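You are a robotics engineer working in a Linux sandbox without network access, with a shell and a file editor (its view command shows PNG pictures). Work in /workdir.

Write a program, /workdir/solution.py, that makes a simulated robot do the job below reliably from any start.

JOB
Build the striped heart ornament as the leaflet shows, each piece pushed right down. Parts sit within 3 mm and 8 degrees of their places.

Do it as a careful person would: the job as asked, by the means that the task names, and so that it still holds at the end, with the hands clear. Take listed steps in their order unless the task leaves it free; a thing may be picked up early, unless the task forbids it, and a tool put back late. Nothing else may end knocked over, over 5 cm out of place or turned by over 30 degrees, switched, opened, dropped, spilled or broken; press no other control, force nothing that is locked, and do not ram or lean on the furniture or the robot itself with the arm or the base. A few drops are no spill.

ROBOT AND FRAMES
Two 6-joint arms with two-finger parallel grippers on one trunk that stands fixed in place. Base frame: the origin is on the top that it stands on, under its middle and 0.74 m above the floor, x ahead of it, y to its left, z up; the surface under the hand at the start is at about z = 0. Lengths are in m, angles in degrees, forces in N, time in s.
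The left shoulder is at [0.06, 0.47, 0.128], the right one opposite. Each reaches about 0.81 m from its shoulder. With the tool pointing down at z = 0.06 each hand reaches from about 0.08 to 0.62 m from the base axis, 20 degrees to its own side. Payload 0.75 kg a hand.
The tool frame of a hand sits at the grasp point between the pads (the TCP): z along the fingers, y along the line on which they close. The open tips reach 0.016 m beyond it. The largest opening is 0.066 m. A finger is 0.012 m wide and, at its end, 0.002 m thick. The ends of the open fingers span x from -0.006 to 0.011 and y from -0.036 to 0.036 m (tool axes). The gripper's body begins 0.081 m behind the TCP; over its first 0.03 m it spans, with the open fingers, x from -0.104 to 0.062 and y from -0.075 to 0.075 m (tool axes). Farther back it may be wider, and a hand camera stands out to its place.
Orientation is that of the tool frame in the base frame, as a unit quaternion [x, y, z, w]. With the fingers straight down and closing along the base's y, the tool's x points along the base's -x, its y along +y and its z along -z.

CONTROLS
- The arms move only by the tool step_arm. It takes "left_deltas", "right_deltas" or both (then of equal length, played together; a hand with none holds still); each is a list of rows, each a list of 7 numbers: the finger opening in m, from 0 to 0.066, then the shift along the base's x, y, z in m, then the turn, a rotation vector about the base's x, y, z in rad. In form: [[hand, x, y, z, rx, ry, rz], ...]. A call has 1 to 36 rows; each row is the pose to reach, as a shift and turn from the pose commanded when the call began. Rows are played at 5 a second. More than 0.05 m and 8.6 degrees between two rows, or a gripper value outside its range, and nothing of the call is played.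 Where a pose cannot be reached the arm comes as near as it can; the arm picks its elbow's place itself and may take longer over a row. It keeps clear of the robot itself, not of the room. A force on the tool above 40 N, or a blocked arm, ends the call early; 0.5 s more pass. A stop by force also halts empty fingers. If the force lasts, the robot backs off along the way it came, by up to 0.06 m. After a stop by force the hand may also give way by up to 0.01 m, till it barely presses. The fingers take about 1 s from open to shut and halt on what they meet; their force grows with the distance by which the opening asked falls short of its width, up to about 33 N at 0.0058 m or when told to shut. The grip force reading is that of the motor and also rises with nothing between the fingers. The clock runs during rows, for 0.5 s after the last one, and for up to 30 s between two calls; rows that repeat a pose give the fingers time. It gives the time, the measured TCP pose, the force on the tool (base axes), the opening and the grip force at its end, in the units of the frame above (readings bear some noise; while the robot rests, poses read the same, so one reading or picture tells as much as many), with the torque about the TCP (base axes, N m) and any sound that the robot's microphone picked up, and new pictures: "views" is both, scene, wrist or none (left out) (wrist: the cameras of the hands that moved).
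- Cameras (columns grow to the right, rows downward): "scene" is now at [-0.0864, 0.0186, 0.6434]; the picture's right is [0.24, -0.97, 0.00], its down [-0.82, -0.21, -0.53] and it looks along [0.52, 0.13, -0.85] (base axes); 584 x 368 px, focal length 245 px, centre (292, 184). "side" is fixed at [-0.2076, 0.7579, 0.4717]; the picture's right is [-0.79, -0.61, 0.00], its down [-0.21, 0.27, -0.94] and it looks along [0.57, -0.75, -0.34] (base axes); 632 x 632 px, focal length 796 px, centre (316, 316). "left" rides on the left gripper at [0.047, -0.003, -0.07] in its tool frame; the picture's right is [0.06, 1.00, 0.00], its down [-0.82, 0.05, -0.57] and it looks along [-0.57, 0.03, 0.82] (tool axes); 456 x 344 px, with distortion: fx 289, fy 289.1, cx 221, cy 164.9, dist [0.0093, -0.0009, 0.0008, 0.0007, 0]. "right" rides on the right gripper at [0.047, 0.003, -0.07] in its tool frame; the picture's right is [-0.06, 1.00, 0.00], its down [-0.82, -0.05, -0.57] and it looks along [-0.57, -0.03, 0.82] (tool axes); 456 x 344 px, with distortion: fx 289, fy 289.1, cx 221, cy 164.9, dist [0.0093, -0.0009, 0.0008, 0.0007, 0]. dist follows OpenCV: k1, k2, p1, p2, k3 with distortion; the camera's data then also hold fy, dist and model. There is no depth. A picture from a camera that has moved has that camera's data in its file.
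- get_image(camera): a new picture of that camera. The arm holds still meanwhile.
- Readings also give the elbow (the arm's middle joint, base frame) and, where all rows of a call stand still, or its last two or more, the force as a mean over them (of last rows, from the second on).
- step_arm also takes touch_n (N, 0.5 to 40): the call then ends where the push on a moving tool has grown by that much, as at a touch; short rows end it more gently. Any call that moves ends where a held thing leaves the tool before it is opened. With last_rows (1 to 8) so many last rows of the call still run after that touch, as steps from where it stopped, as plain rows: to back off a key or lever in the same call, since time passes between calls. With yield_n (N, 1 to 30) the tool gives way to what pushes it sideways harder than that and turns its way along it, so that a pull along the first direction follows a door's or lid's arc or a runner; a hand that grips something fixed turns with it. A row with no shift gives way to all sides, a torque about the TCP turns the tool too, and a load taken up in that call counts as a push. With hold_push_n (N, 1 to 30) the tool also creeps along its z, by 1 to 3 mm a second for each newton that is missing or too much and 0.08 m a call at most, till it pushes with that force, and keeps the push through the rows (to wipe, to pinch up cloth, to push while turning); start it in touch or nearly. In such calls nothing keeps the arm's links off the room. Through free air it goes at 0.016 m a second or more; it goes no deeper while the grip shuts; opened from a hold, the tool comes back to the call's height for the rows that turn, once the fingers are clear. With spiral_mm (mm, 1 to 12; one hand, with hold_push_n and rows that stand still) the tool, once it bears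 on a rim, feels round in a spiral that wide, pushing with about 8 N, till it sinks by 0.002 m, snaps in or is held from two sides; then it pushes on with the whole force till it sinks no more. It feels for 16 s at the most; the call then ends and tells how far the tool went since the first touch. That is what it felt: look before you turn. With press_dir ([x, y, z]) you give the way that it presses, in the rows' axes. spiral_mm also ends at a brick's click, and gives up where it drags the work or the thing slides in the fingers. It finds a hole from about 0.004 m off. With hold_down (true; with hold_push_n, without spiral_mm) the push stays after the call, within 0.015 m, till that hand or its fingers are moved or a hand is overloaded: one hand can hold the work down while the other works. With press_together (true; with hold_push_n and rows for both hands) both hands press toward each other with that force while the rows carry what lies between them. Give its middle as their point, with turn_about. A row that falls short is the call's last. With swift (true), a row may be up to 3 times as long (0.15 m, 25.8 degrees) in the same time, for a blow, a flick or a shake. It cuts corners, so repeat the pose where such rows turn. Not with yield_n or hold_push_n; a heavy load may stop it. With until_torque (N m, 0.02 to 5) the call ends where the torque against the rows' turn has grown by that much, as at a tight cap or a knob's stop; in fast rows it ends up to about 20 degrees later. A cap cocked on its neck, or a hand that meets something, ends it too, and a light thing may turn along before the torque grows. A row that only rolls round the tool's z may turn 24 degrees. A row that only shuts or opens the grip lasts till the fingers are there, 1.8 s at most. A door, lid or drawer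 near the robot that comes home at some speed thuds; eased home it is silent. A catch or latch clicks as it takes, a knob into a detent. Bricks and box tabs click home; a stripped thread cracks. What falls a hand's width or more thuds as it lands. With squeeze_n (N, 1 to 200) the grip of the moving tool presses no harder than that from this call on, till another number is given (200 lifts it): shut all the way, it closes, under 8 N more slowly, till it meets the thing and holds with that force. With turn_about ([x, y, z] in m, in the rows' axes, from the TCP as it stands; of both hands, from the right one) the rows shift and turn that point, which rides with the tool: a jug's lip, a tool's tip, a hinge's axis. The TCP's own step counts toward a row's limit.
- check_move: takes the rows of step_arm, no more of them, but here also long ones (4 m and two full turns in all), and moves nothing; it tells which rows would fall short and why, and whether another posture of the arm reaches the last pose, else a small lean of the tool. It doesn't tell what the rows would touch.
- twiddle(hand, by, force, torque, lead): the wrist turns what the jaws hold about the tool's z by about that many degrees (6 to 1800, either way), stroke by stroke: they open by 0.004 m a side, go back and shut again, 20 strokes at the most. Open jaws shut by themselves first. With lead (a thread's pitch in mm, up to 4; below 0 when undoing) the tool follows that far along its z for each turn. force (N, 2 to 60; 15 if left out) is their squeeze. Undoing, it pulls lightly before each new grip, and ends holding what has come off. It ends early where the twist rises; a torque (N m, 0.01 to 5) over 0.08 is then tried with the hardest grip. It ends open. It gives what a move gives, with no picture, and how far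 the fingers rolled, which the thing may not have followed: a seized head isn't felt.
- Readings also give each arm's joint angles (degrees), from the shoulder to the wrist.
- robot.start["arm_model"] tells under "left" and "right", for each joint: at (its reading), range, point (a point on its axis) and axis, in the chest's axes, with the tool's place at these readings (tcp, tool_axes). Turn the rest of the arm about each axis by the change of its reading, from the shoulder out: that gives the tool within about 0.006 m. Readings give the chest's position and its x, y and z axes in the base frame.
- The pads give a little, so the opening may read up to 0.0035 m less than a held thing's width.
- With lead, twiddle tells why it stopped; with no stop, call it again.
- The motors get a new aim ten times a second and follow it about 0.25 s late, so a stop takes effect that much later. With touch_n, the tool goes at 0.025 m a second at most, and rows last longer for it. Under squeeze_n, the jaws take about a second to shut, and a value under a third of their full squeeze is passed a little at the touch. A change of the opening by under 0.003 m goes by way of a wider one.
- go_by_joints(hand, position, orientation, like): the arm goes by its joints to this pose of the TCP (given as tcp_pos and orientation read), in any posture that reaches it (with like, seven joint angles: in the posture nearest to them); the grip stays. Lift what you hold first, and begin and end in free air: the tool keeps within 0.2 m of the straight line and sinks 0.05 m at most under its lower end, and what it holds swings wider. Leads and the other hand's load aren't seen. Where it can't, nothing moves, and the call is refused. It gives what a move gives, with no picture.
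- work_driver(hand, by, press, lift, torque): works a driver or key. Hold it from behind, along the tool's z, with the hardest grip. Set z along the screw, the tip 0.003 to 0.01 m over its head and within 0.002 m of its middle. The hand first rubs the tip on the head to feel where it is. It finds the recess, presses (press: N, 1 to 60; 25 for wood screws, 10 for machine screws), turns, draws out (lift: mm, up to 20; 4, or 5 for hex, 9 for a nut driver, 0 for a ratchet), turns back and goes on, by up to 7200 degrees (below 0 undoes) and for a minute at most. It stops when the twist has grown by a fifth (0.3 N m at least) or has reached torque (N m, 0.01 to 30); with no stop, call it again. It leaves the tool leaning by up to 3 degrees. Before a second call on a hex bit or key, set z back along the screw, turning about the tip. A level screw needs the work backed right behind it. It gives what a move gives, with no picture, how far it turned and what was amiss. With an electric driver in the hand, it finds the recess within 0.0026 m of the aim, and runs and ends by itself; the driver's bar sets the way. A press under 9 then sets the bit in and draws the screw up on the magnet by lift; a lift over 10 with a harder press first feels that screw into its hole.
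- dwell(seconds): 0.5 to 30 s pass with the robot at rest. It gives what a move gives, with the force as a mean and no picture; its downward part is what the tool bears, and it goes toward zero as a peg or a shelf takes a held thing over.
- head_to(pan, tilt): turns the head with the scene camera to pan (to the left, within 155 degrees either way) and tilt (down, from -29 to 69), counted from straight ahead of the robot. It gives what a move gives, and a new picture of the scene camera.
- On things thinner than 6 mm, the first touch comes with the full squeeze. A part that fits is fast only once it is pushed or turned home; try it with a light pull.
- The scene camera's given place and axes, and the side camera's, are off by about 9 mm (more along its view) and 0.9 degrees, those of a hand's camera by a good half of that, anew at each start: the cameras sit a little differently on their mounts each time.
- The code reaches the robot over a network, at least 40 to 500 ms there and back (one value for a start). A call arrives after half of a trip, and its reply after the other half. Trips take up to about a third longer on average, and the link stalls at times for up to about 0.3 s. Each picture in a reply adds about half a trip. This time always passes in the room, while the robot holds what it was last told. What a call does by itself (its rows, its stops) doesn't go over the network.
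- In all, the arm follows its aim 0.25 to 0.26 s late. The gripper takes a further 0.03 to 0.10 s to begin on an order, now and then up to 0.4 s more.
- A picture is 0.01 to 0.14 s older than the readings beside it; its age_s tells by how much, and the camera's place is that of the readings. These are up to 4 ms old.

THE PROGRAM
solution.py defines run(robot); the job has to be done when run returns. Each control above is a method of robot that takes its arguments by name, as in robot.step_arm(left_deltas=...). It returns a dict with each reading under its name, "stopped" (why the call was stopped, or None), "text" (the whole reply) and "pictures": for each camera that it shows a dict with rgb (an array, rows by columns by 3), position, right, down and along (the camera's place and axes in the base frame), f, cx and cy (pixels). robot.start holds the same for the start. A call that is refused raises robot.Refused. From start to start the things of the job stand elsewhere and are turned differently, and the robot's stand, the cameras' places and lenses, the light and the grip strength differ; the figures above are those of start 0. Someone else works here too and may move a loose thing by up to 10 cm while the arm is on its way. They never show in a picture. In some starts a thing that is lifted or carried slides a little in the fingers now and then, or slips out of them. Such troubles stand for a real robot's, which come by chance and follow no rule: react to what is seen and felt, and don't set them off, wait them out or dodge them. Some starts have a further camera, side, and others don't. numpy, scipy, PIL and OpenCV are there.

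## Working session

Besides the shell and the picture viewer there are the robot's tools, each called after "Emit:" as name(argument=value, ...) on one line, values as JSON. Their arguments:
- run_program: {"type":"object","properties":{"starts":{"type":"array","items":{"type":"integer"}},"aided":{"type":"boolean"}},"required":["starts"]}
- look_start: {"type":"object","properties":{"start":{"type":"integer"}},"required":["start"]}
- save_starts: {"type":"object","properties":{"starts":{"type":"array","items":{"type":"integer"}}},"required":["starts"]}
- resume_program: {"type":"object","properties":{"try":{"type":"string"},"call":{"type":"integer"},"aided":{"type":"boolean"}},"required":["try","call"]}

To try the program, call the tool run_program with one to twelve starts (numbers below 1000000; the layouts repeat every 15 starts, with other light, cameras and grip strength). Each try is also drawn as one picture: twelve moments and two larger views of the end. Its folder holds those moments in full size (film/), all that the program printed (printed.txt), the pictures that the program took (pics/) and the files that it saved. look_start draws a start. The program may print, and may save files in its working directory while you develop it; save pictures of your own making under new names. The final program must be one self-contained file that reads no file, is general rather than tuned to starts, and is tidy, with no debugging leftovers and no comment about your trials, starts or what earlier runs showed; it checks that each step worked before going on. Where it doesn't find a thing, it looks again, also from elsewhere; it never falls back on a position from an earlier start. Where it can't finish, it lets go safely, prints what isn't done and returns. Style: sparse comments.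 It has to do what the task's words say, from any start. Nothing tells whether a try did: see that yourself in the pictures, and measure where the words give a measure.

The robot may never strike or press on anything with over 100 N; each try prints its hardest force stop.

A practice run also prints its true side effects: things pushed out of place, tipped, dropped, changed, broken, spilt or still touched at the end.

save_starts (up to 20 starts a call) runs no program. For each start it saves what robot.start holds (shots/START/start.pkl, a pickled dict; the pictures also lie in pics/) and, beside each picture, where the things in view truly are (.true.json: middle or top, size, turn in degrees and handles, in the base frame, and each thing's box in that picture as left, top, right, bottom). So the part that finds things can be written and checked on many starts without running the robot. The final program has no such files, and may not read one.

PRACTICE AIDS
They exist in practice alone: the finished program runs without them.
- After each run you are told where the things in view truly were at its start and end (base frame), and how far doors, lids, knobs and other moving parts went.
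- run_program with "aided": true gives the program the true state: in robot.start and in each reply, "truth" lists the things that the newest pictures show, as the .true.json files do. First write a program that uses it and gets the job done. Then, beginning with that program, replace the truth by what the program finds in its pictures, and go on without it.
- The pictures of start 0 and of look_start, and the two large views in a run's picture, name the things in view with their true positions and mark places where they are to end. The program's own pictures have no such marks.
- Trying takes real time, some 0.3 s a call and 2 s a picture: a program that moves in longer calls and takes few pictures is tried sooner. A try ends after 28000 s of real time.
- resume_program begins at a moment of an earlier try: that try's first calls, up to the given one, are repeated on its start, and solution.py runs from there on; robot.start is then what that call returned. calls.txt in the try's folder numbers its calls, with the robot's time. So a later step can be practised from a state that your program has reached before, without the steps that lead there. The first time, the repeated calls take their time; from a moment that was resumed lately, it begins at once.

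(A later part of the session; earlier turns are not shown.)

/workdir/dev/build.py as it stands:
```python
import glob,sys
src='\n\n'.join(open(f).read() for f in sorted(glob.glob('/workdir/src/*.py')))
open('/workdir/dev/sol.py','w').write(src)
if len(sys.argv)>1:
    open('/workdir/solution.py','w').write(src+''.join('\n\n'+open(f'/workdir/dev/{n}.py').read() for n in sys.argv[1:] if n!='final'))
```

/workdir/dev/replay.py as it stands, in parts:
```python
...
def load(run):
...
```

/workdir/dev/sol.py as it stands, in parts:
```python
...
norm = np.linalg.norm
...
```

Emit:
run_program(starts=[105,106,107,108,111,112,113,119], aided=true)

```text
start 105: the program ran to its end; ended at 2599 s after 863 calls; force stops 0; side effects: none; picture: runs/034_start105/film.png
truly, at the start (base frame, m): square dowel middle [0.255, 0.18, 0.09], turned -90.0 degrees; wooden spool middle [0.085, -0.046, 0.017], turned 167.0 degrees; purple heart slat middle [0.427, -0.118, 0.021], turned 85.0 degrees; blue heart slat middle [0.446, 0.345, 0.021], turned -148.0 degrees; white heart slat middle [0.56, -0.259, 0.012], turned 152.0 degrees; teal heart slat middle [0.188, 0.229, 0.018], turned -75.0 degrees; pink heart slat middle [0.228, -0.293, 0.027], turned -15.0 degrees; red heart lobe middle [0.31, 0.256, 0.029], turned 155.0 degrees; red heart lobe middle [0.203, 0.062, 0.029], turned 61.0 degrees; cast oval base middle [0.31, 0.035, 0.025], turned -90.0 degrees; heart project board middle [0.35, 0.035, 0.015], turned -90.0 degrees; tea towel middle [0.357, -0.45, 0.021], its own corners [[0.47, -0.361, 0.014], [0.467, -0.447, 0.01], [0.261, -0.543, 0.001], [0.388, -0.409, 0.046]], 21% lying open; striped ornament leaflet middle [0.596, 0.035, 0.133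], turned -90.0 degrees; thread spool middle [0.66, -0.515, 0.022], turned 90.0 degrees
truly, at the end (base frame, m): square dowel middle [0.218, -0.017, 0.015], turned 166.0 degrees; wooden spool middle [0.312, 0.036, 0.058], turned 45.0 degrees; purple heart slat middle [0.311, 0.033, 0.086], turned 90.0 degrees; blue heart slat middle [0.313, 0.033, 0.109], turned 90.0 degrees; white heart slat middle [0.31, 0.038, 0.132], turned -90.0 degrees; teal heart slat middle [0.31, 0.034, 0.155], turned 90.0 degrees; pink heart slat middle [0.311, 0.035, 0.184], turned 90.0 degrees; red heart lobe middle [0.31, -0.008, 0.21], turned -91.0 degrees; red heart lobe middle [0.311, 0.077, 0.21], turned -89.0 degrees; tea towel middle [0.357, -0.45, 0.021], its own corners [[0.47, -0.361, 0.014], [0.467, -0.447, 0.01], [0.261, -0.543, 0.001], [0.388, -0.409, 0.046]], 21% lying open; blue sock middle [0.349, 0.495, 0.004], its own corners (two of the hem, then the upper outer ends) [[0.208, 0.532, 0.005], [0.341, 0.429, 0.005], [0.501, 0.502, 0.006], [0.474, 0.552, 0.007]], the middle of its top edge [0.321, 0.5, 0.001], 100% lying open; blue sock middle [0.349, 0.59, 0.004], its own corners (two of the hem, then the upper outer ends) [[0.208, 0.627, 0.005], [0.341, 0.524, 0.005], [0.501, 0.597, 0.006], [0.474, 0.647, 0.007]], the middle of its top edge [0.321, 0.595, 0.001], 100% lying open; art brush middle [0.633, 0.584, 0.126], turned -152.0 degrees; art brush middle [0.632, 0.602, 0.126], turned 160.0 degrees; art brush middle [0.643, 0.576, 0.125], turned -155.0 degrees; art brush middle [0.639, 0.611, 0.126], turned 128.0 degrees
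Setback: the spool slipped out of the fingers
Setback: the spool is not where it was
Setback: the purple slat is not on its seat
Setback: the purple slat is not on its seat
Setback: the spool is not on its seat
Setback: the teal slat slipped out of the fingers
Setback: the second red lobe slipped out of the fingers

start 106: the program ran to its end; ended at 1188 s after 479 calls; force stops 0; side effects: none; picture: runs/034_start106/film.png
truly, at the start (base frame, m): square dowel middle [0.255, 0.18, 0.09], turned -90.0 degrees; wooden spool middle [0.294, -0.135, 0.026], turned -70.0 degrees; purple heart slat middle [0.277, -0.303, 0.021], turned -167.0 degrees; blue heart slat middle [0.377, 0.303, 0.021], turned -89.0 degrees; white heart slat middle [0.44, -0.2, 0.021], turned -87.0 degrees; teal heart slat middle [0.216, 0.285, 0.021], turned 113.0 degrees; pink heart slat middle [0.37, -0.259, 0.027], turned -101.0 degrees; red heart lobe middle [0.447, 0.263, 0.029], turned 127.0 degrees; red heart lobe middle [0.431, 0.019, 0.029], turned 125.0 degrees; cast oval base middle [0.31, 0.035, 0.025], turned -90.0 degrees; heart project board middle [0.35, 0.035, 0.015], turned -90.0 degrees; tea towel middle [0.357, -0.45, 0.021], its own corners [[0.47, -0.361, 0.014], [0.467, -0.447, 0.01], [0.261, -0.543, 0.001], [0.388, -0.409, 0.046]], 21% lying open; striped ornament leaflet middle [0.596, 0.035, 0.133], turned -90.0 degrees
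truly, at the end (base frame, m): square dowel middle [0.31, 0.035, 0.1], turned 90.0 degrees; wooden spool middle [0.311, 0.035, 0.058], turned 67.0 degrees; purple heart slat middle [0.31, 0.035, 0.086], turned -90.0 degrees; blue heart slat middle [0.31, 0.035, 0.109], turned -90.0 degrees; white heart slat middle [0.311, 0.035, 0.132], turned -90.0 degrees; teal heart slat middle [0.311, 0.035, 0.155], turned -90.0 degrees; pink heart slat middle [0.311, 0.036, 0.184], turned 89.0 degrees; red heart lobe middle [0.311, 0.078, 0.21], turned 90.0 degrees; red heart lobe middle [0.31, -0.007, 0.21], turned 90.0 degrees; tea towel middle [0.357, -0.45, 0.021], its own corners [[0.47, -0.361, 0.014], [0.467, -0.447, 0.01], [0.261, -0.543, 0.001], [0.388, -0.409, 0.046]], 21% lying open; blue sock middle [0.349, 0.495, 0.004], its own corners (two of the hem, then the upper outer ends) [[0.208, 0.532, 0.005], [0.341, 0.429, 0.005], [0.501, 0.502, 0.006], [0.474, 0.552, 0.007]], the middle of its top edge [0.321, 0.5, 0.001], 100% lying open; blue sock middle [0.349, 0.59, 0.004], its own corners (two of the hem, then the upper outer ends) [[0.208, 0.627, 0.005], [0.341, 0.524, 0.005], [0.501, 0.597, 0.006], [0.474, 0.647, 0.007]], the middle of its top edge [0.321, 0.595, 0.001], 100% lying open; art brush middle [0.633, 0.584, 0.126], turned -152.0 degrees; art brush middle [0.632, 0.602, 0.126], turned 160.0 degrees; art brush middle [0.643, 0.576, 0.125], turned -155.0 degrees; tall glass middle [0.652, 0.594, 0.075], turned 110.0 degrees
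Setback: the spool slipped out of the fingers
Setback: the white slat slipped out of the fingers
Setback: the first red lobe slipped out of the fingers

start 107: the program ran to its end; ended at 1154 s after 454 calls; force stops 0; side effects: none; picture: runs/034_start107/film.png
truly, at the start (base frame, m): square dowel middle [0.255, 0.18, 0.09], turned -90.0 degrees; wooden spool middle [0.317, -0.082, 0.026], turned 166.0 degrees; purple heart slat middle [0.237, -0.103, 0.021], turned -83.0 degrees; blue heart slat middle [0.287, 0.277, 0.021], turned -92.0 degrees; white heart slat middle [0.432, -0.137, 0.021], turned 92.0 degrees; teal heart slat middle [0.44, 0.255, 0.021], turned -88.0 degrees; pink heart slat middle [0.37, -0.205, 0.027], turned -93.0 degrees; red heart lobe middle [0.085, 0.189, 0.02], turned 38.0 degrees; red heart lobe middle [0.206, -0.255, 0.029], turned -61.0 degrees; cast oval base middle [0.31, 0.035, 0.025], turned -90.0 degrees; heart project board middle [0.35, 0.035, 0.015], turned -90.0 degrees; striped ornament leaflet middle [0.596, 0.035, 0.133], turned -90.0 degrees; tea towel middle [0.357, -0.45, 0.021], its own corners [[0.47, -0.361, 0.014], [0.467, -0.447, 0.01], [0.261, -0.543, 0.001], [0.388, -0.409, 0.046]], 21% lying open
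truly, at the end (base frame, m): square dowel middle [0.31, 0.035, 0.1], turned 90.0 degrees; wooden spool middle [0.31, 0.035, 0.058], turned 116.0 degrees; purple heart slat middle [0.31, 0.035, 0.086], turned -91.0 degrees; blue heart slat middle [0.31, 0.035, 0.109], turned 89.0 degrees; white heart slat middle [0.31, 0.035, 0.132], turned 89.0 degrees; teal heart slat middle [0.31, 0.035, 0.155], turned 89.0 degrees; pink heart slat middle [0.31, 0.036, 0.184], turned 90.0 degrees; red heart lobe middle [0.31, -0.007, 0.21], turned 89.0 degrees; red heart lobe middle [0.311, 0.078, 0.21], turned 90.0 degrees; tea towel middle [0.357, -0.45, 0.021], its own corners [[0.47, -0.361, 0.014], [0.467, -0.447, 0.01], [0.261, -0.543, 0.001], [0.388, -0.409, 0.046]], 21% lying open; blue sock middle [0.349, 0.495, 0.004], its own corners (two of the hem, then the upper outer ends) [[0.208, 0.532, 0.005], [0.341, 0.429, 0.005], [0.501, 0.502, 0.006], [0.474, 0.552, 0.007]], the middle of its top edge [0.321, 0.5, 0.001], 100% lying open; blue sock middle [0.349, 0.59, 0.004], its own corners (two of the hem, then the upper outer ends) [[0.208, 0.627, 0.005], [0.341, 0.524, 0.005], [0.501, 0.597, 0.006], [0.474, 0.647, 0.007]], the middle of its top edge [0.321, 0.595, 0.001], 100% lying open; art brush middle [0.633, 0.584, 0.126], turned -152.0 degrees; art brush middle [0.632, 0.602, 0.126], turned 160.0 degrees; art brush middle [0.643, 0.576, 0.125], turned -155.0 degrees; art brush middle [0.639, 0.611, 0.126], turned 128.0 degrees
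Setback: the spool slipped out of the fingers
Setback: the blue slat slipped out of the fingers
Setback: the first red lobe slipped out of the fingers

start 108: the program ran to its end; ended at 1326 s after 501 calls; force stops 0; side effects: none; picture: runs/034_start108/film.png
truly, at the start (base frame, m): square dowel middle [0.255, 0.18, 0.09], turned -90.0 degrees; wooden spool middle [0.258, -0.225, 0.026], turned 163.0 degrees; purple heart slat middle [0.26, -0.295, 0.021], turned -66.0 degrees; blue heart slat middle [0.346, 0.182, 0.021], turned 23.0 degrees; white heart slat middle [0.399, -0.154, 0.021], turned 13.0 degrees; teal heart slat middle [0.41, 0.356, 0.021], turned -166.0 degrees; pink heart slat middle [0.221, 0.047, 0.027], turned 84.0 degrees; red heart lobe middle [0.253, 0.286, 0.029], turned 134.0 degrees; red heart lobe middle [0.422, -0.034, 0.029], turned -16.0 degrees; cast oval base middle [0.31, 0.035, 0.025], turned -90.0 degrees; heart project board middle [0.35, 0.035, 0.015], turned -90.0 degrees; striped ornament leaflet middle [0.596, 0.035, 0.133], turned -90.0 degrees; tea towel middle [0.357, -0.45, 0.021], its own corners [[0.471, -0.361, 0.014], [0.468, -0.447, 0.01], [0.261, -0.543, 0.001], [0.388, -0.409, 0.046]], 21% lying open
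truly, at the end (base frame, m): square dowel middle [0.31, 0.035, 0.1], turned 0.0 degrees; wooden spool middle [0.31, 0.035, 0.058], turned 132.0 degrees; purple heart slat middle [0.31, 0.035, 0.086], turned 89.0 degrees; blue heart slat middle [0.31, 0.035, 0.109], turned 89.0 degrees; white heart slat middle [0.31, 0.035, 0.132], turned 89.0 degrees; teal heart slat middle [0.31, 0.035, 0.155], turned 90.0 degrees; pink heart slat middle [0.311, 0.034, 0.184], turned 90.0 degrees; red heart lobe middle [0.311, -0.008, 0.21], turned -90.0 degrees; red heart lobe middle [0.31, 0.077, 0.21], turned 91.0 degrees; tea towel middle [0.357, -0.45, 0.021], its own corners [[0.471, -0.361, 0.014], [0.468, -0.447, 0.01], [0.261, -0.543, 0.001], [0.388, -0.409, 0.046]], 21% lying open; blue sock middle [0.349, 0.495, 0.004], its own corners (two of the hem, then the upper outer ends) [[0.208, 0.533, 0.005], [0.341, 0.43, 0.005], [0.501, 0.502, 0.006], [0.474, 0.552, 0.007]], the middle of its top edge [0.32, 0.5, 0.001], 100% lying open; blue sock middle [0.349, 0.59, 0.004], its own corners (two of the hem, then the upper outer ends) [[0.208, 0.628, 0.005], [0.341, 0.525, 0.005], [0.501, 0.597, 0.006], [0.474, 0.647, 0.007]], the middle of its top edge [0.32, 0.595, 0.001], 100% lying open; art brush middle [0.632, 0.584, 0.126], turned -152.0 degrees; art brush middle [0.632, 0.602, 0.126], turned 160.0 degrees; art brush middle [0.643, 0.577, 0.125], turned -155.0 degrees; art brush middle [0.639, 0.611, 0.126], turned 128.0 degrees
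Setback: the second red lobe slipped out of the fingers
Setback: the spool slipped out of the fingers
Setback: the teal slat slipped out of the fingers
Setback: the teal slat is not where it was

start 111: the program ran to its end; ended at 1106 s after 436 calls; force stops 0; side effects: none; picture: runs/034_start111/film.png
truly, at the start (base frame, m): square dowel middle [0.255, 0.18, 0.09], turned -90.0 degrees; wooden spool middle [0.337, 0.171, 0.026], turned -90.0 degrees; purple heart slat middle [0.256, -0.227, 0.021], turned -8.0 degrees; blue heart slat middle [0.394, 0.244, 0.021], turned 77.0 degrees; white heart slat middle [0.36, -0.086, 0.021], turned -178.0 degrees; teal heart slat middle [0.454, 0.165, 0.021], turned 80.0 degrees; pink heart slat middle [0.157, -0.147, 0.023], turned 8.0 degrees; red heart lobe middle [0.197, 0.32, 0.029], turned -166.0 degrees; red heart lobe middle [0.45, -0.159, 0.029], turned 127.0 degrees; cast oval base middle [0.31, 0.035, 0.025], turned -90.0 degrees; heart project board middle [0.35, 0.035, 0.015], turned -90.0 degrees; striped ornament leaflet middle [0.596, 0.035, 0.133], turned -90.0 degrees; tea towel middle [0.357, -0.45, 0.021], its own corners [[0.47, -0.361, 0.014], [0.467, -0.447, 0.01], [0.261, -0.543, 0.001], [0.388, -0.409, 0.046]], 21% lying open
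truly, at the end (base frame, m): square dowel middle [0.31, 0.035, 0.1], turned 90.0 degrees; wooden spool middle [0.31, 0.035, 0.058], turned -114.0 degrees; purple heart slat middle [0.31, 0.035, 0.086], turned -91.0 degrees; blue heart slat middle [0.31, 0.035, 0.109], turned -91.0 degrees; white heart slat middle [0.31, 0.035, 0.132], turned 89.0 degrees; teal heart slat middle [0.31, 0.035, 0.155], turned -91.0 degrees; pink heart slat middle [0.309, 0.034, 0.184], turned -90.0 degrees; red heart lobe middle [0.31, 0.076, 0.21], turned -90.0 degrees; red heart lobe middle [0.309, -0.009, 0.21], turned 90.0 degrees; tea towel middle [0.357, -0.45, 0.021], its own corners [[0.47, -0.361, 0.014], [0.467, -0.447, 0.01], [0.261, -0.543, 0.001], [0.388, -0.409, 0.046]], 21% lying open; blue sock middle [0.349, 0.495, 0.004], its own corners (two of the hem, then the upper outer ends) [[0.208, 0.532, 0.005], [0.341, 0.429, 0.005], [0.501, 0.502, 0.006], [0.474, 0.552, 0.007]], the middle of its top edge [0.321, 0.5, 0.001], 100% lying open; blue sock middle [0.349, 0.59, 0.004], its own corners (two of the hem, then the upper outer ends) [[0.208, 0.627, 0.005], [0.341, 0.524, 0.005], [0.501, 0.597, 0.006], [0.474, 0.647, 0.007]], the middle of its top edge [0.321, 0.595, 0.001], 100% lying open; art brush middle [0.633, 0.584, 0.126], turned -152.0 degrees; art brush middle [0.632, 0.602, 0.126], turned 160.0 degrees; art brush middle [0.643, 0.576, 0.125], turned -155.0 degrees; art brush middle [0.639, 0.611, 0.126], turned 128.0 degrees
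Setback: the spool slipped out of the fingers
Setback: the purple slat is not where it was
Setback: the white slat slipped out of the fingers
Setback: the first red lobe slipped out of the fingers

start 112: the program ran to its end; ended at 1138 s after 450 calls; force stops 0; side effects: none; picture: runs/034_start112/film.png
truly, at the start (base frame, m): square dowel middle [0.255, 0.18, 0.09], turned -90.0 degrees; wooden spool middle [0.223, -0.06, 0.026], turned 86.0 degrees; purple heart slat middle [0.162, -0.126, 0.012], turned 9.0 degrees; blue heart slat middle [0.374, 0.188, 0.021], turned -28.0 degrees; white heart slat middle [0.403, -0.309, 0.021], turned -26.0 degrees; teal heart slat middle [0.13, 0.205, 0.012], turned -78.0 degrees; pink heart slat middle [0.33, -0.201, 0.027], turned 24.0 degrees; red heart lobe middle [0.433, 0.288, 0.029], turned -61.0 degrees; red heart lobe middle [0.445, -0.035, 0.029], turned 87.0 degrees; cast oval base middle [0.31, 0.035, 0.025], turned -90.0 degrees; heart project board middle [0.35, 0.035, 0.015], turned -90.0 degrees; tea towel middle [0.357, -0.45, 0.021], its own corners [[0.47, -0.361, 0.014], [0.467, -0.447, 0.01], [0.261, -0.543, 0.001], [0.388, -0.409, 0.046]], 21% lying open; striped ornament leaflet middle [0.596, 0.035, 0.133], turned -90.0 degrees
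truly, at the end (base frame, m): square dowel middle [0.31, 0.035, 0.1], turned 0.0 degrees; wooden spool middle [0.31, 0.035, 0.058], turned 50.0 degrees; purple heart slat middle [0.31, 0.035, 0.086], turned -90.0 degrees; blue heart slat middle [0.31, 0.035, 0.109], turned -90.0 degrees; white heart slat middle [0.31, 0.035, 0.132], turned 90.0 degrees; teal heart slat middle [0.31, 0.035, 0.155], turned 89.0 degrees; pink heart slat middle [0.31, 0.034, 0.184], turned 91.0 degrees; red heart lobe middle [0.31, -0.008, 0.21], turned 91.0 degrees; red heart lobe middle [0.309, 0.077, 0.21], turned 91.0 degrees; tea towel middle [0.357, -0.45, 0.021], its own corners [[0.47, -0.361, 0.014], [0.467, -0.447, 0.01], [0.261, -0.543, 0.001], [0.388, -0.409, 0.046]], 21% lying open; blue sock middle [0.349, 0.495, 0.004], its own corners (two of the hem, then the upper outer ends) [[0.208, 0.532, 0.005], [0.341, 0.429, 0.005], [0.501, 0.502, 0.006], [0.474, 0.552, 0.007]], the middle of its top edge [0.321, 0.5, 0.001], 100% lying open; blue sock middle [0.349, 0.59, 0.004], its own corners (two of the hem, then the upper outer ends) [[0.208, 0.627, 0.005], [0.341, 0.524, 0.005], [0.501, 0.597, 0.006], [0.474, 0.647, 0.007]], the middle of its top edge [0.321, 0.595, 0.001], 100% lying open; art brush middle [0.633, 0.584, 0.126], turned -152.0 degrees; art brush middle [0.632, 0.602, 0.126], turned 160.0 degrees; art brush middle [0.643, 0.576, 0.125], turned -155.0 degrees; art brush middle [0.639, 0.611, 0.126], turned 128.0 degrees
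Setback: the spool slipped out of the fingers
Setback: the pink slat slipped out of the fingers
Setback: the pink slat is not where it was
Setback: the pink slat slipped out of the fingers
Setback: the second red lobe slipped out of the fingers

start 113: the program ran to its end; ended at 1081 s after 457 calls; force stops 0; side effects: none; picture: runs/034_start113/film.png
truly, at the start (base frame, m): square dowel middle [0.255, 0.18, 0.09], turned -90.0 degrees; wooden spool middle [0.306, 0.195, 0.026], turned 32.0 degrees; purple heart slat middle [0.437, -0.016, 0.021], turned 144.0 degrees; blue heart slat middle [0.273, 0.266, 0.021], turned 163.0 degrees; white heart slat middle [0.172, -0.082, 0.017], turned 62.0 degrees; teal heart slat middle [0.457, 0.345, 0.021], turned 119.0 degrees; pink heart slat middle [0.264, -0.249, 0.027], turned 178.0 degrees; red heart lobe middle [0.41, 0.124, 0.029], turned 114.0 degrees; red heart lobe middle [0.184, 0.172, 0.027], turned -154.0 degrees; cast oval base middle [0.31, 0.035, 0.025], turned -90.0 degrees; heart project board middle [0.35, 0.035, 0.015], turned -90.0 degrees; striped ornament leaflet middle [0.596, 0.035, 0.133], turned -90.0 degrees; tea towel middle [0.357, -0.45, 0.021], its own corners [[0.47, -0.361, 0.014], [0.467, -0.447, 0.01], [0.261, -0.543, 0.001], [0.388, -0.409, 0.046]], 21% lying open; blue sock middle [0.349, 0.495, 0.004], its own corners (two of the hem, then the upper outer ends) [[0.208, 0.532, 0.005], [0.341, 0.429, 0.005], [0.501, 0.502, 0.006], [0.474, 0.552, 0.007]], the middle of its top edge [0.321, 0.5, 0.001], 100% lying open
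truly, at the end (base frame, m): square dowel middle [0.31, 0.035, 0.1], turned 0.0 degrees; wooden spool middle [0.31, 0.035, 0.058], turned 20.0 degrees; purple heart slat middle [0.31, 0.035, 0.086], turned 90.0 degrees; blue heart slat middle [0.31, 0.035, 0.109], turned -90.0 degrees; white heart slat middle [0.31, 0.035, 0.132], turned -90.0 degrees; teal heart slat middle [0.31, 0.035, 0.155], turned 90.0 degrees; pink heart slat middle [0.31, 0.035, 0.184], turned 90.0 degrees; red heart lobe middle [0.31, 0.077, 0.21], turned 90.0 degrees; red heart lobe middle [0.31, -0.008, 0.21], turned 90.0 degrees; tea towel middle [0.357, -0.45, 0.021], its own corners [[0.47, -0.361, 0.014], [0.467, -0.447, 0.01], [0.261, -0.543, 0.001], [0.388, -0.409, 0.046]], 21% lying open; blue sock middle [0.349, 0.495, 0.004], its own corners (two of the hem, then the upper outer ends) [[0.208, 0.532, 0.005], [0.341, 0.429, 0.005], [0.501, 0.502, 0.006], [0.474, 0.552, 0.007]], the middle of its top edge [0.321, 0.5, 0.001], 100% lying open; blue sock middle [0.349, 0.59, 0.004], its own corners (two of the hem, then the upper outer ends) [[0.208, 0.627, 0.005], [0.341, 0.524, 0.005], [0.501, 0.597, 0.006], [0.474, 0.647, 0.007]], the middle of its top edge [0.321, 0.595, 0.001], 100% lying open; art brush middle [0.633, 0.584, 0.126], turned -152.0 degrees; art brush middle [0.632, 0.602, 0.126], turned 160.0 degrees; art brush middle [0.643, 0.576, 0.125], turned -155.0 degrees; art brush middle [0.639, 0.611, 0.126], turned 128.0 degrees
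Setback: the spool slipped out of the fingers
Setback: the purple slat slipped out of the fingers
Setback: the second red lobe slipped out of the fingers

start 119: the program ran to its end; ended at 1227 s after 442 calls; force stops 0; side effects: none; picture: runs/034_start119/film.png
truly, at the start (base frame, m): square dowel middle [0.255, 0.18, 0.09], turned -90.0 degrees; wooden spool middle [0.316, -0.274, 0.026], turned -113.0 degrees; purple heart slat middle [0.248, -0.226, 0.021], turned -116.0 degrees; blue heart slat middle [0.411, 0.269, 0.021], turned -74.0 degrees; white heart slat middle [0.461, -0.177, 0.021], turned -96.0 degrees; teal heart slat middle [0.208, 0.325, 0.021], turned 59.0 degrees; pink heart slat middle [0.28, -0.104, 0.027], turned -9.0 degrees; red heart lobe middle [0.207, 0.147, 0.029], turned -179.0 degrees; red heart lobe middle [0.451, 0.057, 0.029], turned -101.0 degrees; cast oval base middle [0.31, 0.035, 0.025], turned -90.0 degrees; heart project board middle [0.35, 0.035, 0.015], turned -90.0 degrees; striped ornament leaflet middle [0.596, 0.035, 0.133], turned -90.0 degrees; tea towel middle [0.357, -0.45, 0.021], its own corners [[0.47, -0.361, 0.014], [0.467, -0.447, 0.01], [0.261, -0.543, 0.001], [0.388, -0.409, 0.046]], 21% lying open; blue sock middle [0.349, 0.495, 0.004], its own corners (two of the hem, then the upper outer ends) [[0.208, 0.532, 0.005], [0.341, 0.429, 0.005], [0.501, 0.502, 0.006], [0.474, 0.552, 0.007]], the middle of its top edge [0.321, 0.5, 0.001], 100% lying open
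truly, at the end (base frame, m): square dowel middle [0.31, 0.035, 0.1], turned 91.0 degrees; wooden spool middle [0.31, 0.036, 0.058], turned -69.0 degrees; purple heart slat middle [0.31, 0.035, 0.086], turned 91.0 degrees; blue heart slat middle [0.31, 0.035, 0.109], turned 91.0 degrees; white heart slat middle [0.31, 0.035, 0.132], turned -89.0 degrees; teal heart slat middle [0.31, 0.035, 0.155], turned -89.0 degrees; pink heart slat middle [0.31, 0.035, 0.184], turned 90.0 degrees; red heart lobe middle [0.309, 0.077, 0.21], turned 91.0 degrees; red heart lobe middle [0.31, -0.008, 0.21], turned -89.0 degrees; tea towel middle [0.357, -0.45, 0.021], its own corners [[0.47, -0.361, 0.014], [0.467, -0.447, 0.01], [0.261, -0.543, 0.001], [0.388, -0.409, 0.046]], 21% lying open; blue sock middle [0.349, 0.495, 0.004], its own corners (two of the hem, then the upper outer ends) [[0.208, 0.532, 0.005], [0.341, 0.429, 0.005], [0.501, 0.502, 0.006], [0.474, 0.552, 0.007]], the middle of its top edge [0.321, 0.5, 0.001], 100% lying open; blue sock middle [0.349, 0.59, 0.004], its own corners (two of the hem, then the upper outer ends) [[0.208, 0.627, 0.005], [0.341, 0.524, 0.005], [0.501, 0.597, 0.006], [0.474, 0.647, 0.007]], the middle of its top edge [0.321, 0.595, 0.001], 100% lying open; art brush middle [0.633, 0.584, 0.126], turned -152.0 degrees; art brush middle [0.632, 0.602, 0.126], turned 160.0 degrees; art brush middle [0.643, 0.576, 0.125], turned -155.0 degrees; art brush middle [0.639, 0.611, 0.126], turned 128.0 degrees
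Setback: the spool slipped out of the fingers
Setback: the teal slat slipped out of the fingers
Setback: the first red lobe slipped out of the fingers
```

```bash
cd /workdir && python3 dev/build.py final; for d in runs/034_*; do echo == $d; grep -h "DROP \|SETBACK\|drag_out\|hand_over\|== tour\|CRASH" $d/log.txt | cut -c1-70 | tr '\n' ';'; echo; done
```

```text
== runs/034_start105
3 == tour t=105;67 DROP sp 6 15;68 SETBACK the spool slipped out of the fingers;74 == drag_out sp t=698;78 SETBACK the spool is not where it was;222 SETBACK the purple slat is not on its seat;286 SETBACK the purple slat is not on its seat;300 SETBACK the spool is not on its seat;302 == hand_over pu t=1599;314 == hand_over pu t=1648;329 == hand_over pu t=1740;343 == hand_over pu t=1817;355 == hand_over pu t=1866;367 == hand_over pu t=1914;379 == hand_over pu t=1960;391 == hand_over pu t=2004;403 == hand_over pu t=2045;415 == hand_over pu t=2089;427 == hand_over pu t=2132;638 DROP te 1 10;639 SETBACK the teal slat slipped out of the fingers;653 == hand_over te t=3288;770 DROP r2 3 12;771 SETBACK the second red lobe slipped out of the fingers;
== runs/034_start106
3 == tour t=104;70 DROP sp 1 10;71 SETBACK the spool slipped out of the fingers;225 DROP wh 5 14;226 SETBACK the white slat slipped out of the fingers;343 DROP r1 4 13;344 SETBACK the first red lobe slipped out of the fingers;
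== runs/034_start107
3 == tour t=99;62 DROP sp 6 15;63 SETBACK the spool slipped out of the fingers;181 DROP bl 6 15;182 SETBACK the blue slat slipped out of the fingers;340 DROP r1 4 13;341 SETBACK the first red lobe slipped out of the fingers;
== runs/034_start108
3 == tour t=102;30 DROP r2 4 13;31 SETBACK the second red lobe slipped out of the fingers;82 DROP sp 1 11;83 SETBACK the spool slipped out of the fingers;270 DROP te 5 14;271 SETBACK the teal slat slipped out of the fingers;280 SETBACK the teal slat is not where it was;422 == drag_out r2 t=2017;
== runs/034_start111
3 == tour t=99;68 DROP sp 4 13;69 SETBACK the spool slipped out of the fingers;117 SETBACK the purple slat is not where it was;207 DROP wh 4 13;208 SETBACK the white slat slipped out of the fingers;322 DROP r1 4 13;323 SETBACK the first red lobe slipped out of the fingers;
== runs/034_start112
3 == tour t=90;65 DROP sp 6 15;66 SETBACK the spool slipped out of the fingers;268 DROP pi 6 15;269 SETBACK the pink slat slipped out of the fingers;280 SETBACK the pink slat is not where it was;293 SETBACK the pink slat slipped out of the fingers;378 DROP r2 3 12;379 SETBACK the second red lobe slipped out of the fingers;
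== runs/034_start113
3 == tour t=104;75 DROP sp 4 13;76 SETBACK the spool slipped out of the fingers;82 == drag_out sp t=696;103 == hand_over sp t=835;155 DROP pu 6 15;156 SETBACK the purple slat slipped out of the fingers;408 DROP r2 5 14;409 SETBACK the second red lobe slipped out of the fingers;
== runs/034_start119
3 == tour t=102;64 DROP sp 4 13;65 SETBACK the spool slipped out of the fingers;232 DROP te 6 15;233 SETBACK the teal slat slipped out of the fingers;324 DROP r1 2 11;325 SETBACK the first red lobe slipped out of the fingers;
```

```bash
cd /workdir && awk '$1>=66 && $1<=305' runs/034_start105/log.txt | grep "==\|SETB\|->" | grep -v "choose\|== enter\|== slide_home" | cut -c1-125 | head -110
```

```text
68 SETBACK the spool slipped out of the fingers
68 == recover t=672
69 == review sp t=673
71 == find sp t=680
74    match sp 0.020 5.000 -> 0.789 sp[-240.5  -99.9   15.7] lean[24.4 51.8] yaw7.9 T[-240 -100   15] t90 y64
74 == drag_out sp t=698
78 SETBACK the spool is not where it was
78 == recover t=730
78 == back_out right t=730
79 == review sp t=733
81 == find sp t=738
84    match sp 0.020 5.000 -> 0.771 sp[-240.6 -100.1   15.9] lean[24.6 51.7] yaw49.9 T[-240 -100   15] t90 y64
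84 == grasp sp right 48/[-4.  0. 12.] 0.044 t=754
93 == insert sp t=784
106    press sp 0.190 -> False sp[ -0.3  -3.  187.8] lean[ 0.3 -1.7] yaw-0.4 T[  0  -3 187] t178 y69
107    enter sp -> True sp[ -0.1  -3.2 187.6] lean[ 0.1 -1.7] yaw-0.4 T[  0  -3 187] t178 y69
153    press sp 0.046 -> True sp[ 0.7 -1.5 59.1] lean[-1.1 -1.6] yaw-0.0 T[ 1 -1 58] t178 y69
153    slide_home sp -> True sp[ 0.7 -1.5 59.1] lean[-1.1 -1.6] yaw-0.0 T[ 1 -1 58] t178 y69
153 == release sp t=1020
153 == let_go sp 0.052 t=1020
157 == review pu t=1037
159 == grasp pu right 40/[19.6  0.   2.5] 0.042 t=1047
168 == insert pu t=1081
186    press pu 0.185 -> False pu[  0.2  -2.  184.5] lean[-0.  -1.3] yaw-0.6 T[  0  -1 183] t3 y0
187    enter pu -> True pu[  0.2  -1.7 184.1] lean[-0.1 -1.3] yaw-0.6 T[  0  -1 183] t3 y0
193    press pu 0.074 -> True pu[  1.1   1.5 141.2] lean[-0.4 -0.2] yaw0.1 T[  1   1 140] t1 y0
193    slide_home pu -> False pu[  1.1   1.5 141.2] lean[-0.4 -0.2] yaw0.1 T[  1   1 140] t1 y0
193 == withdraw pu t=1175
206    press pu 0.185 -> False pu[  1.    0.6 183.8] lean[ 0.6 -0.1] yaw-0.5 T[  0   1 183] t2 y0
207    enter pu -> True pu[  1.    0.7 183.6] lean[ 0.6 -0.1] yaw-0.6 T[  0   1 183] t2 y0
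218    press pu 0.074 -> False pu[ 0.4  0.  73.5] lean[-0.2  0.1] yaw0.2 T[ 0  0 73] t1 y0
218    slide_home pu -> True pu[ 0.4  0.  73.5] lean[-0.2  0.1] yaw0.2 T[ 0  0 73] t1 y0
218 == release pu t=1283
218 == let_go pu 0.042 t=1283
222 SETBACK the purple slat is not on its seat
222 == recover t=1294
222 == review pu t=1294
224 == find pu t=1302
227    match pu 0.020 5.000 -> 0.964 pu[ 1.7 -0.4 51.1] lean[-0.9  0.2] yaw0.1 T[ 0 -1 53] t0 y0
227 == grasp pu left -45/[19.6  0.   2.5] 0.042 t=1315
237 == set_down pu 0.042 t=1364
246    press pu 0.009 0.003 -> True pu[143.1 -17.   20.4] lean[-0.   0.1] yaw0.4 T[143 -17  21] t0 y0
246 == let_go pu 0.042 t=1396
248 == review pu t=1403
250 == grasp pu left 40/[19.6  0.   2.5] 0.042 t=1410
259 == insert pu t=1440
270    press pu 0.185 -> False pu[ -2.3   3.9 184.4] lean[-0.2  1.2] yaw0.1 T[ -3   4 183] t1 y0
271    enter pu -> True pu[ -2.5   3.8 184.1] lean[-0.2  1.1] yaw0.1 T[ -3   4 183] t1 y0
282    press pu 0.074 -> False pu[ 0.2 -0.4 72.2] lean[ 0.1 -0.2] yaw-0.1 T[ 0  0 71] t0 y0
282    slide_home pu -> True pu[ 0.2 -0.4 72.2] lean[ 0.1 -0.2] yaw-0.1 T[ 0  0 71] t0 y0
282 == release pu t=1517
282 == let_go pu 0.042 t=1517
286 SETBACK the purple slat is not on its seat
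286 == recover t=1529
286 == review pu t=1529
288 == find pu t=1536
291    match pu 0.020 5.000 -> 0.940 pu[ 1.2  0.2 52.2] lean[-0.3  0.2] yaw-0.3 T[ 1  0 53] t0 y0
292 == grasp pu right 50/[19.6  0.   2.5] 0.042 t=1558
300 SETBACK the spool is not on its seat
300 == recover t=1592
300 == withdraw pu t=1592
302 == hand_over pu t=1599
304 == grasp pu left 50/[19.6  0.   2.5] 0.042 t=1609
```

View /workdir/runs/034_start105/film.png

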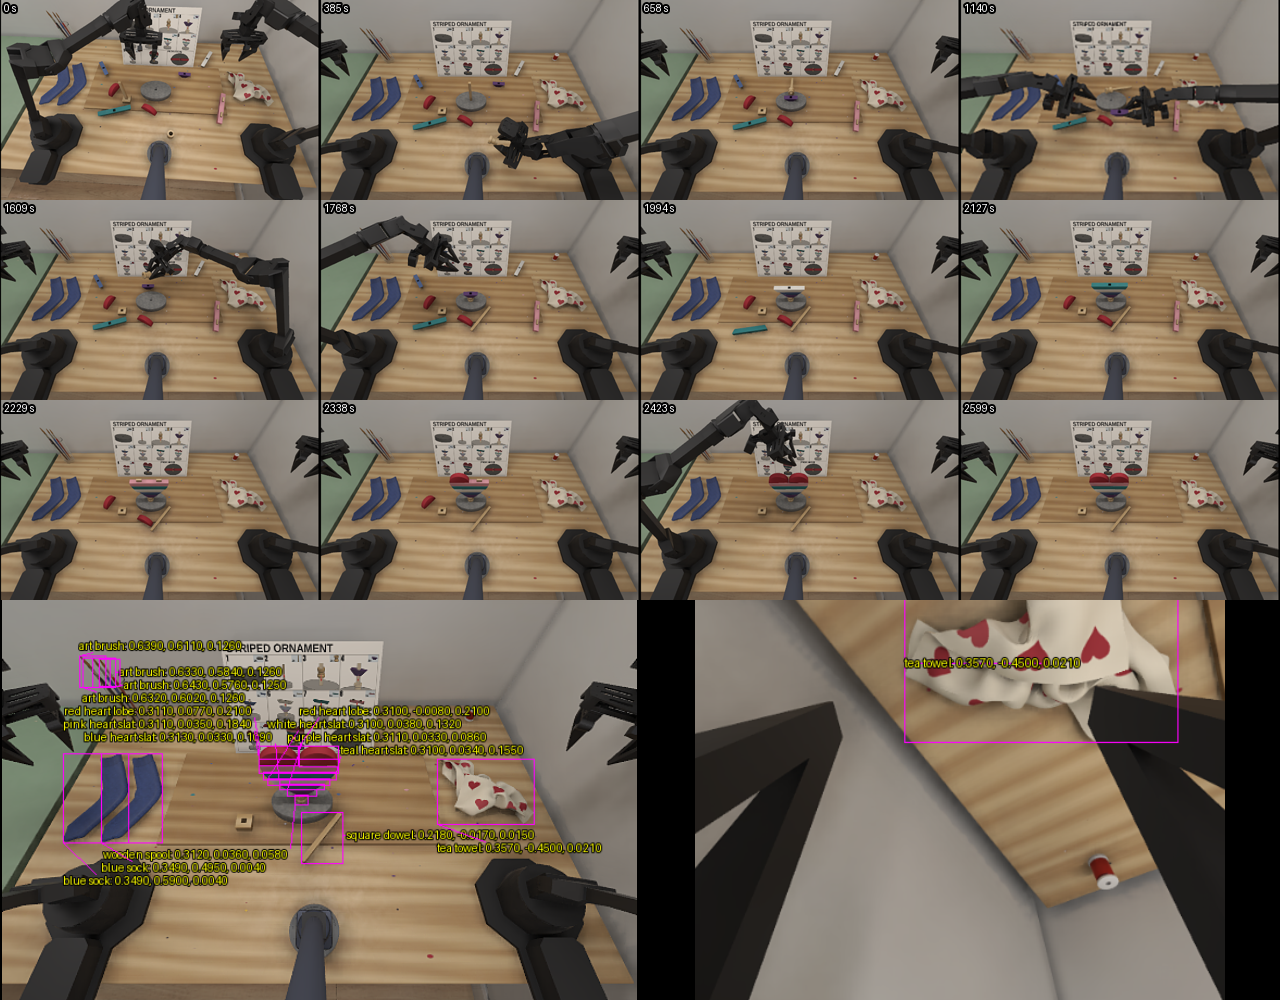

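```bash
cd /workdir/dev && cat > trk.py <<'E'
from replay import *
L=load(sys.argv[1]);last={}
for n,(m,kw,r) in enumerate(L):
    for t in r.get('truth') or []:
        if any(k in t['name'] for k in sys.argv[4:]):
            c=np.array(t['centre'])*1e3-[310,35,0]
            if norm(c-last.get(t['name'],1e9))>15:
                last[t['name']]=c
                if int(sys.argv[2])<=n<=int(sys.argv[3]): print(n,t['name'],c,t['tilt'])
E
python3 trk.py 034_start105 100 303 "wooden" dowel; awk '$1>=107 && $1<=170' ../runs/034_start105/log.txt | cut -c1-175 | awk 'NR<12 || NR>48' | head -60
```

```text
101 wooden spool [ -1.  -1. 202.] 178
106 wooden spool [  0.  -3. 187.] 178
111 wooden spool [  1.  -3. 171.] 179
117 wooden spool [  1.  -3. 154.] 179
123 wooden spool [  1.  -3. 136.] 178
129 wooden spool [  1.  -3. 119.] 178
135 wooden spool [  0.  -3. 100.] 178
141 wooden spool [ 0. -3. 83.] 178
147 wooden spool [ 0. -2. 66.] 178
194 square dowel [ -2.   0. 122.] 1
197 square dowel [83. -1. 43.] 111
197 wooden spool [39. -1. 61.] 71
232 square dowel [96. -5. 51.] 95
235 square dowel [102.  -7.  65.] 85
236 square dowel [ 70. -42.  40.] 109
107   see r sp137:93/92 | sp[ -0.1  -3.2 187.6] lean[ 0.1 -1.7] yaw-0.4 T[  0  -3 187] t178 y69
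107    enter sp -> True sp[ -0.1  -3.2 187.6] lean[ 0.1 -1.7] yaw-0.4 T[  0  -3 187] t178 y69
107 == slide_home sp t=844
108     mv sp[  1.5  -2.6 179.6] lean[-0.4 -1.4] yaw-0.0 T[  1  -2 179] t179 y70 F [0. 2. 3.] w 0.029
109     mv sp[  1.5  -2.5 177.3] lean[-0.4 -1.4] yaw-0.0 T[  1  -2 177] t179 y70 F [-0.  2.  3.] w 0.029
110     mv sp[  1.5  -2.3 174.8] lean[-0.4 -1.5] yaw-0.1 T[  1  -2 174] t178 y69 F [-1.  0.  3.] w 0.029
111     mv sp[  1.2  -2.9 171.6] lean[-0.4 -1.5] yaw-0.1 T[  1  -3 171] t179 y69 F [0. 2. 3.] w 0.029
112     mv sp[  1.3  -3.3 168.8] lean[-0.4 -1.4] yaw-0.1 T[  1  -3 168] t179 y69 F [ 0. -2.  4.] w 0.029
113     mv sp[  1.2  -2.9 166. ] lean[-0.4 -1.4] yaw-0.0 T[  1  -3 165] t179 y70 F [-0.  0.  4.] w 0.0288
114     mv sp[  1.3  -2.7 163.1] lean[-0.4 -1.4] yaw-0.2 T[  1  -3 162] t179 y69 F [-1. -2.  2.] w 0.0288
115     mv sp[  1.3  -3.1 160.8] lean[-0.4 -1.4] yaw-0.4 T[  1  -3 160] t179 y69 F [-1.  1.  3.] w 0.0288
153     mv sp[ 0.9 -1.4 59.1] lean[-1.8 -1.5] yaw0.1 T[ 1 -1 58] t178 y69 F [-1. -4.  6.] w 0.0288
153   see r sp104:83/79 | sp[ 0.7 -1.5 59.1] lean[-1.1 -1.6] yaw-0.0 T[ 1 -1 58] t178 y69
153    press sp 0.046 -> True sp[ 0.7 -1.5 59.1] lean[-1.1 -1.6] yaw-0.0 T[ 1 -1 58] t178 y69
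153    slide_home sp -> True sp[ 0.7 -1.5 59.1] lean[-1.1 -1.6] yaw-0.0 T[ 1 -1 58] t178 y69
153 == release sp t=1020
153 == let_go sp 0.052 t=1020
157   see rs sp110:91/83 pu54:100/100 | sp[ 0.4 -0.8 58. ] lean[ 0.1 -0.7] yaw-0.6 T[ 0  0 58] t180 y70 pu[ 117.2 -153.5   20.6] lean[ 0. -0.] yaw-4.3 T[ 117 -152   21] t0 y-4
157 == review pu t=1037
159   see S te196:70/62 ba403:100/99
159 == grasp pu right 40/[19.6  0.   2.5] 0.042 t=1047
160   see r pu116:100/100 | sp[ 0.5 -0.8 58. ] lean[ 0.1 -0.7] yaw-0.6 T[ 0  0 58] t180 y70 pu[ 117.1 -153.8   20.9] lean[-0.   0.3] yaw-4.7 T[ 117 -152   21] t0 y-4
161   see r pu117:100/100 | sp[ 0.5 -0.8 58. ] lean[ 0.1 -0.7] yaw-0.6 T[ 0  0 58] t180 y70 pu[ 117.1 -153.8   20.7] lean[0.  0.2] yaw-4.7 T[ 117 -152   21] t0 y-4
162   see r pu104:100/100 | sp[ 0.5 -0.8 58. ] lean[ 0.1 -0.7] yaw-0.6 T[ 0  0 58] t180 y70 pu[ 117.1 -153.8   20.8] lean[0.3 0.3] yaw-4.7 T[ 117 -152   21] t0 y-4
163   see r pu92:98/97 | sp[ 0.5 -0.8 58. ] lean[ 0.1 -0.7] yaw-0.6 T[ 0  0 58] t180 y70 pu[ 117.1 -153.8   20.8] lean[0.3 0.3] yaw-4.7 T[ 117 -152   21] t0 y-4
166     mv pu[ 113.3 -156.5   42.3] lean[1.9 1. ] yaw-4.6 T[ 113 -154   42] t2 y-4 F [ 0.  1. -6.] w 0.0209
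167     mv pu[ 120.5 -153.3  126.4] lean[0.4 0.4] yaw-4.9 T[ 121 -152  126] t0 y-5 F [ 1.  1. -5.] w 0.0209
167   see r pu54:87/67 | pu[ 121.2 -153.8  126.6] lean[0.5 1.2] yaw-5.0 T[ 121 -152  126] t0 y-5
168    choose pu -> 121:92/81 pu[ 121.4 -154.   126.8] lean[0.  1.3] yaw-5.1 T[ 121 -152  127] t0 y-5
168 == insert pu t=1081
169     mv pu[-30.5 -36.5 225.1] lean[-0.3  0.1] yaw-0.7 T[-30 -35 224] t1 y0 F [ 2.  1. -4.] w 0.0209
170   see rs sp153:68/47 pu148:78/76 | pu[-30.1 -36.3 227. ] lean[-0.4 -1.2] yaw-1.0 T[-30 -35 225] t1 y0
170    choose pu -> 149:79/76 pu[-30. -36. 227.] lean[-0.7 -2.5] yaw-1.0 T[-30 -35 225] t1 y0
```

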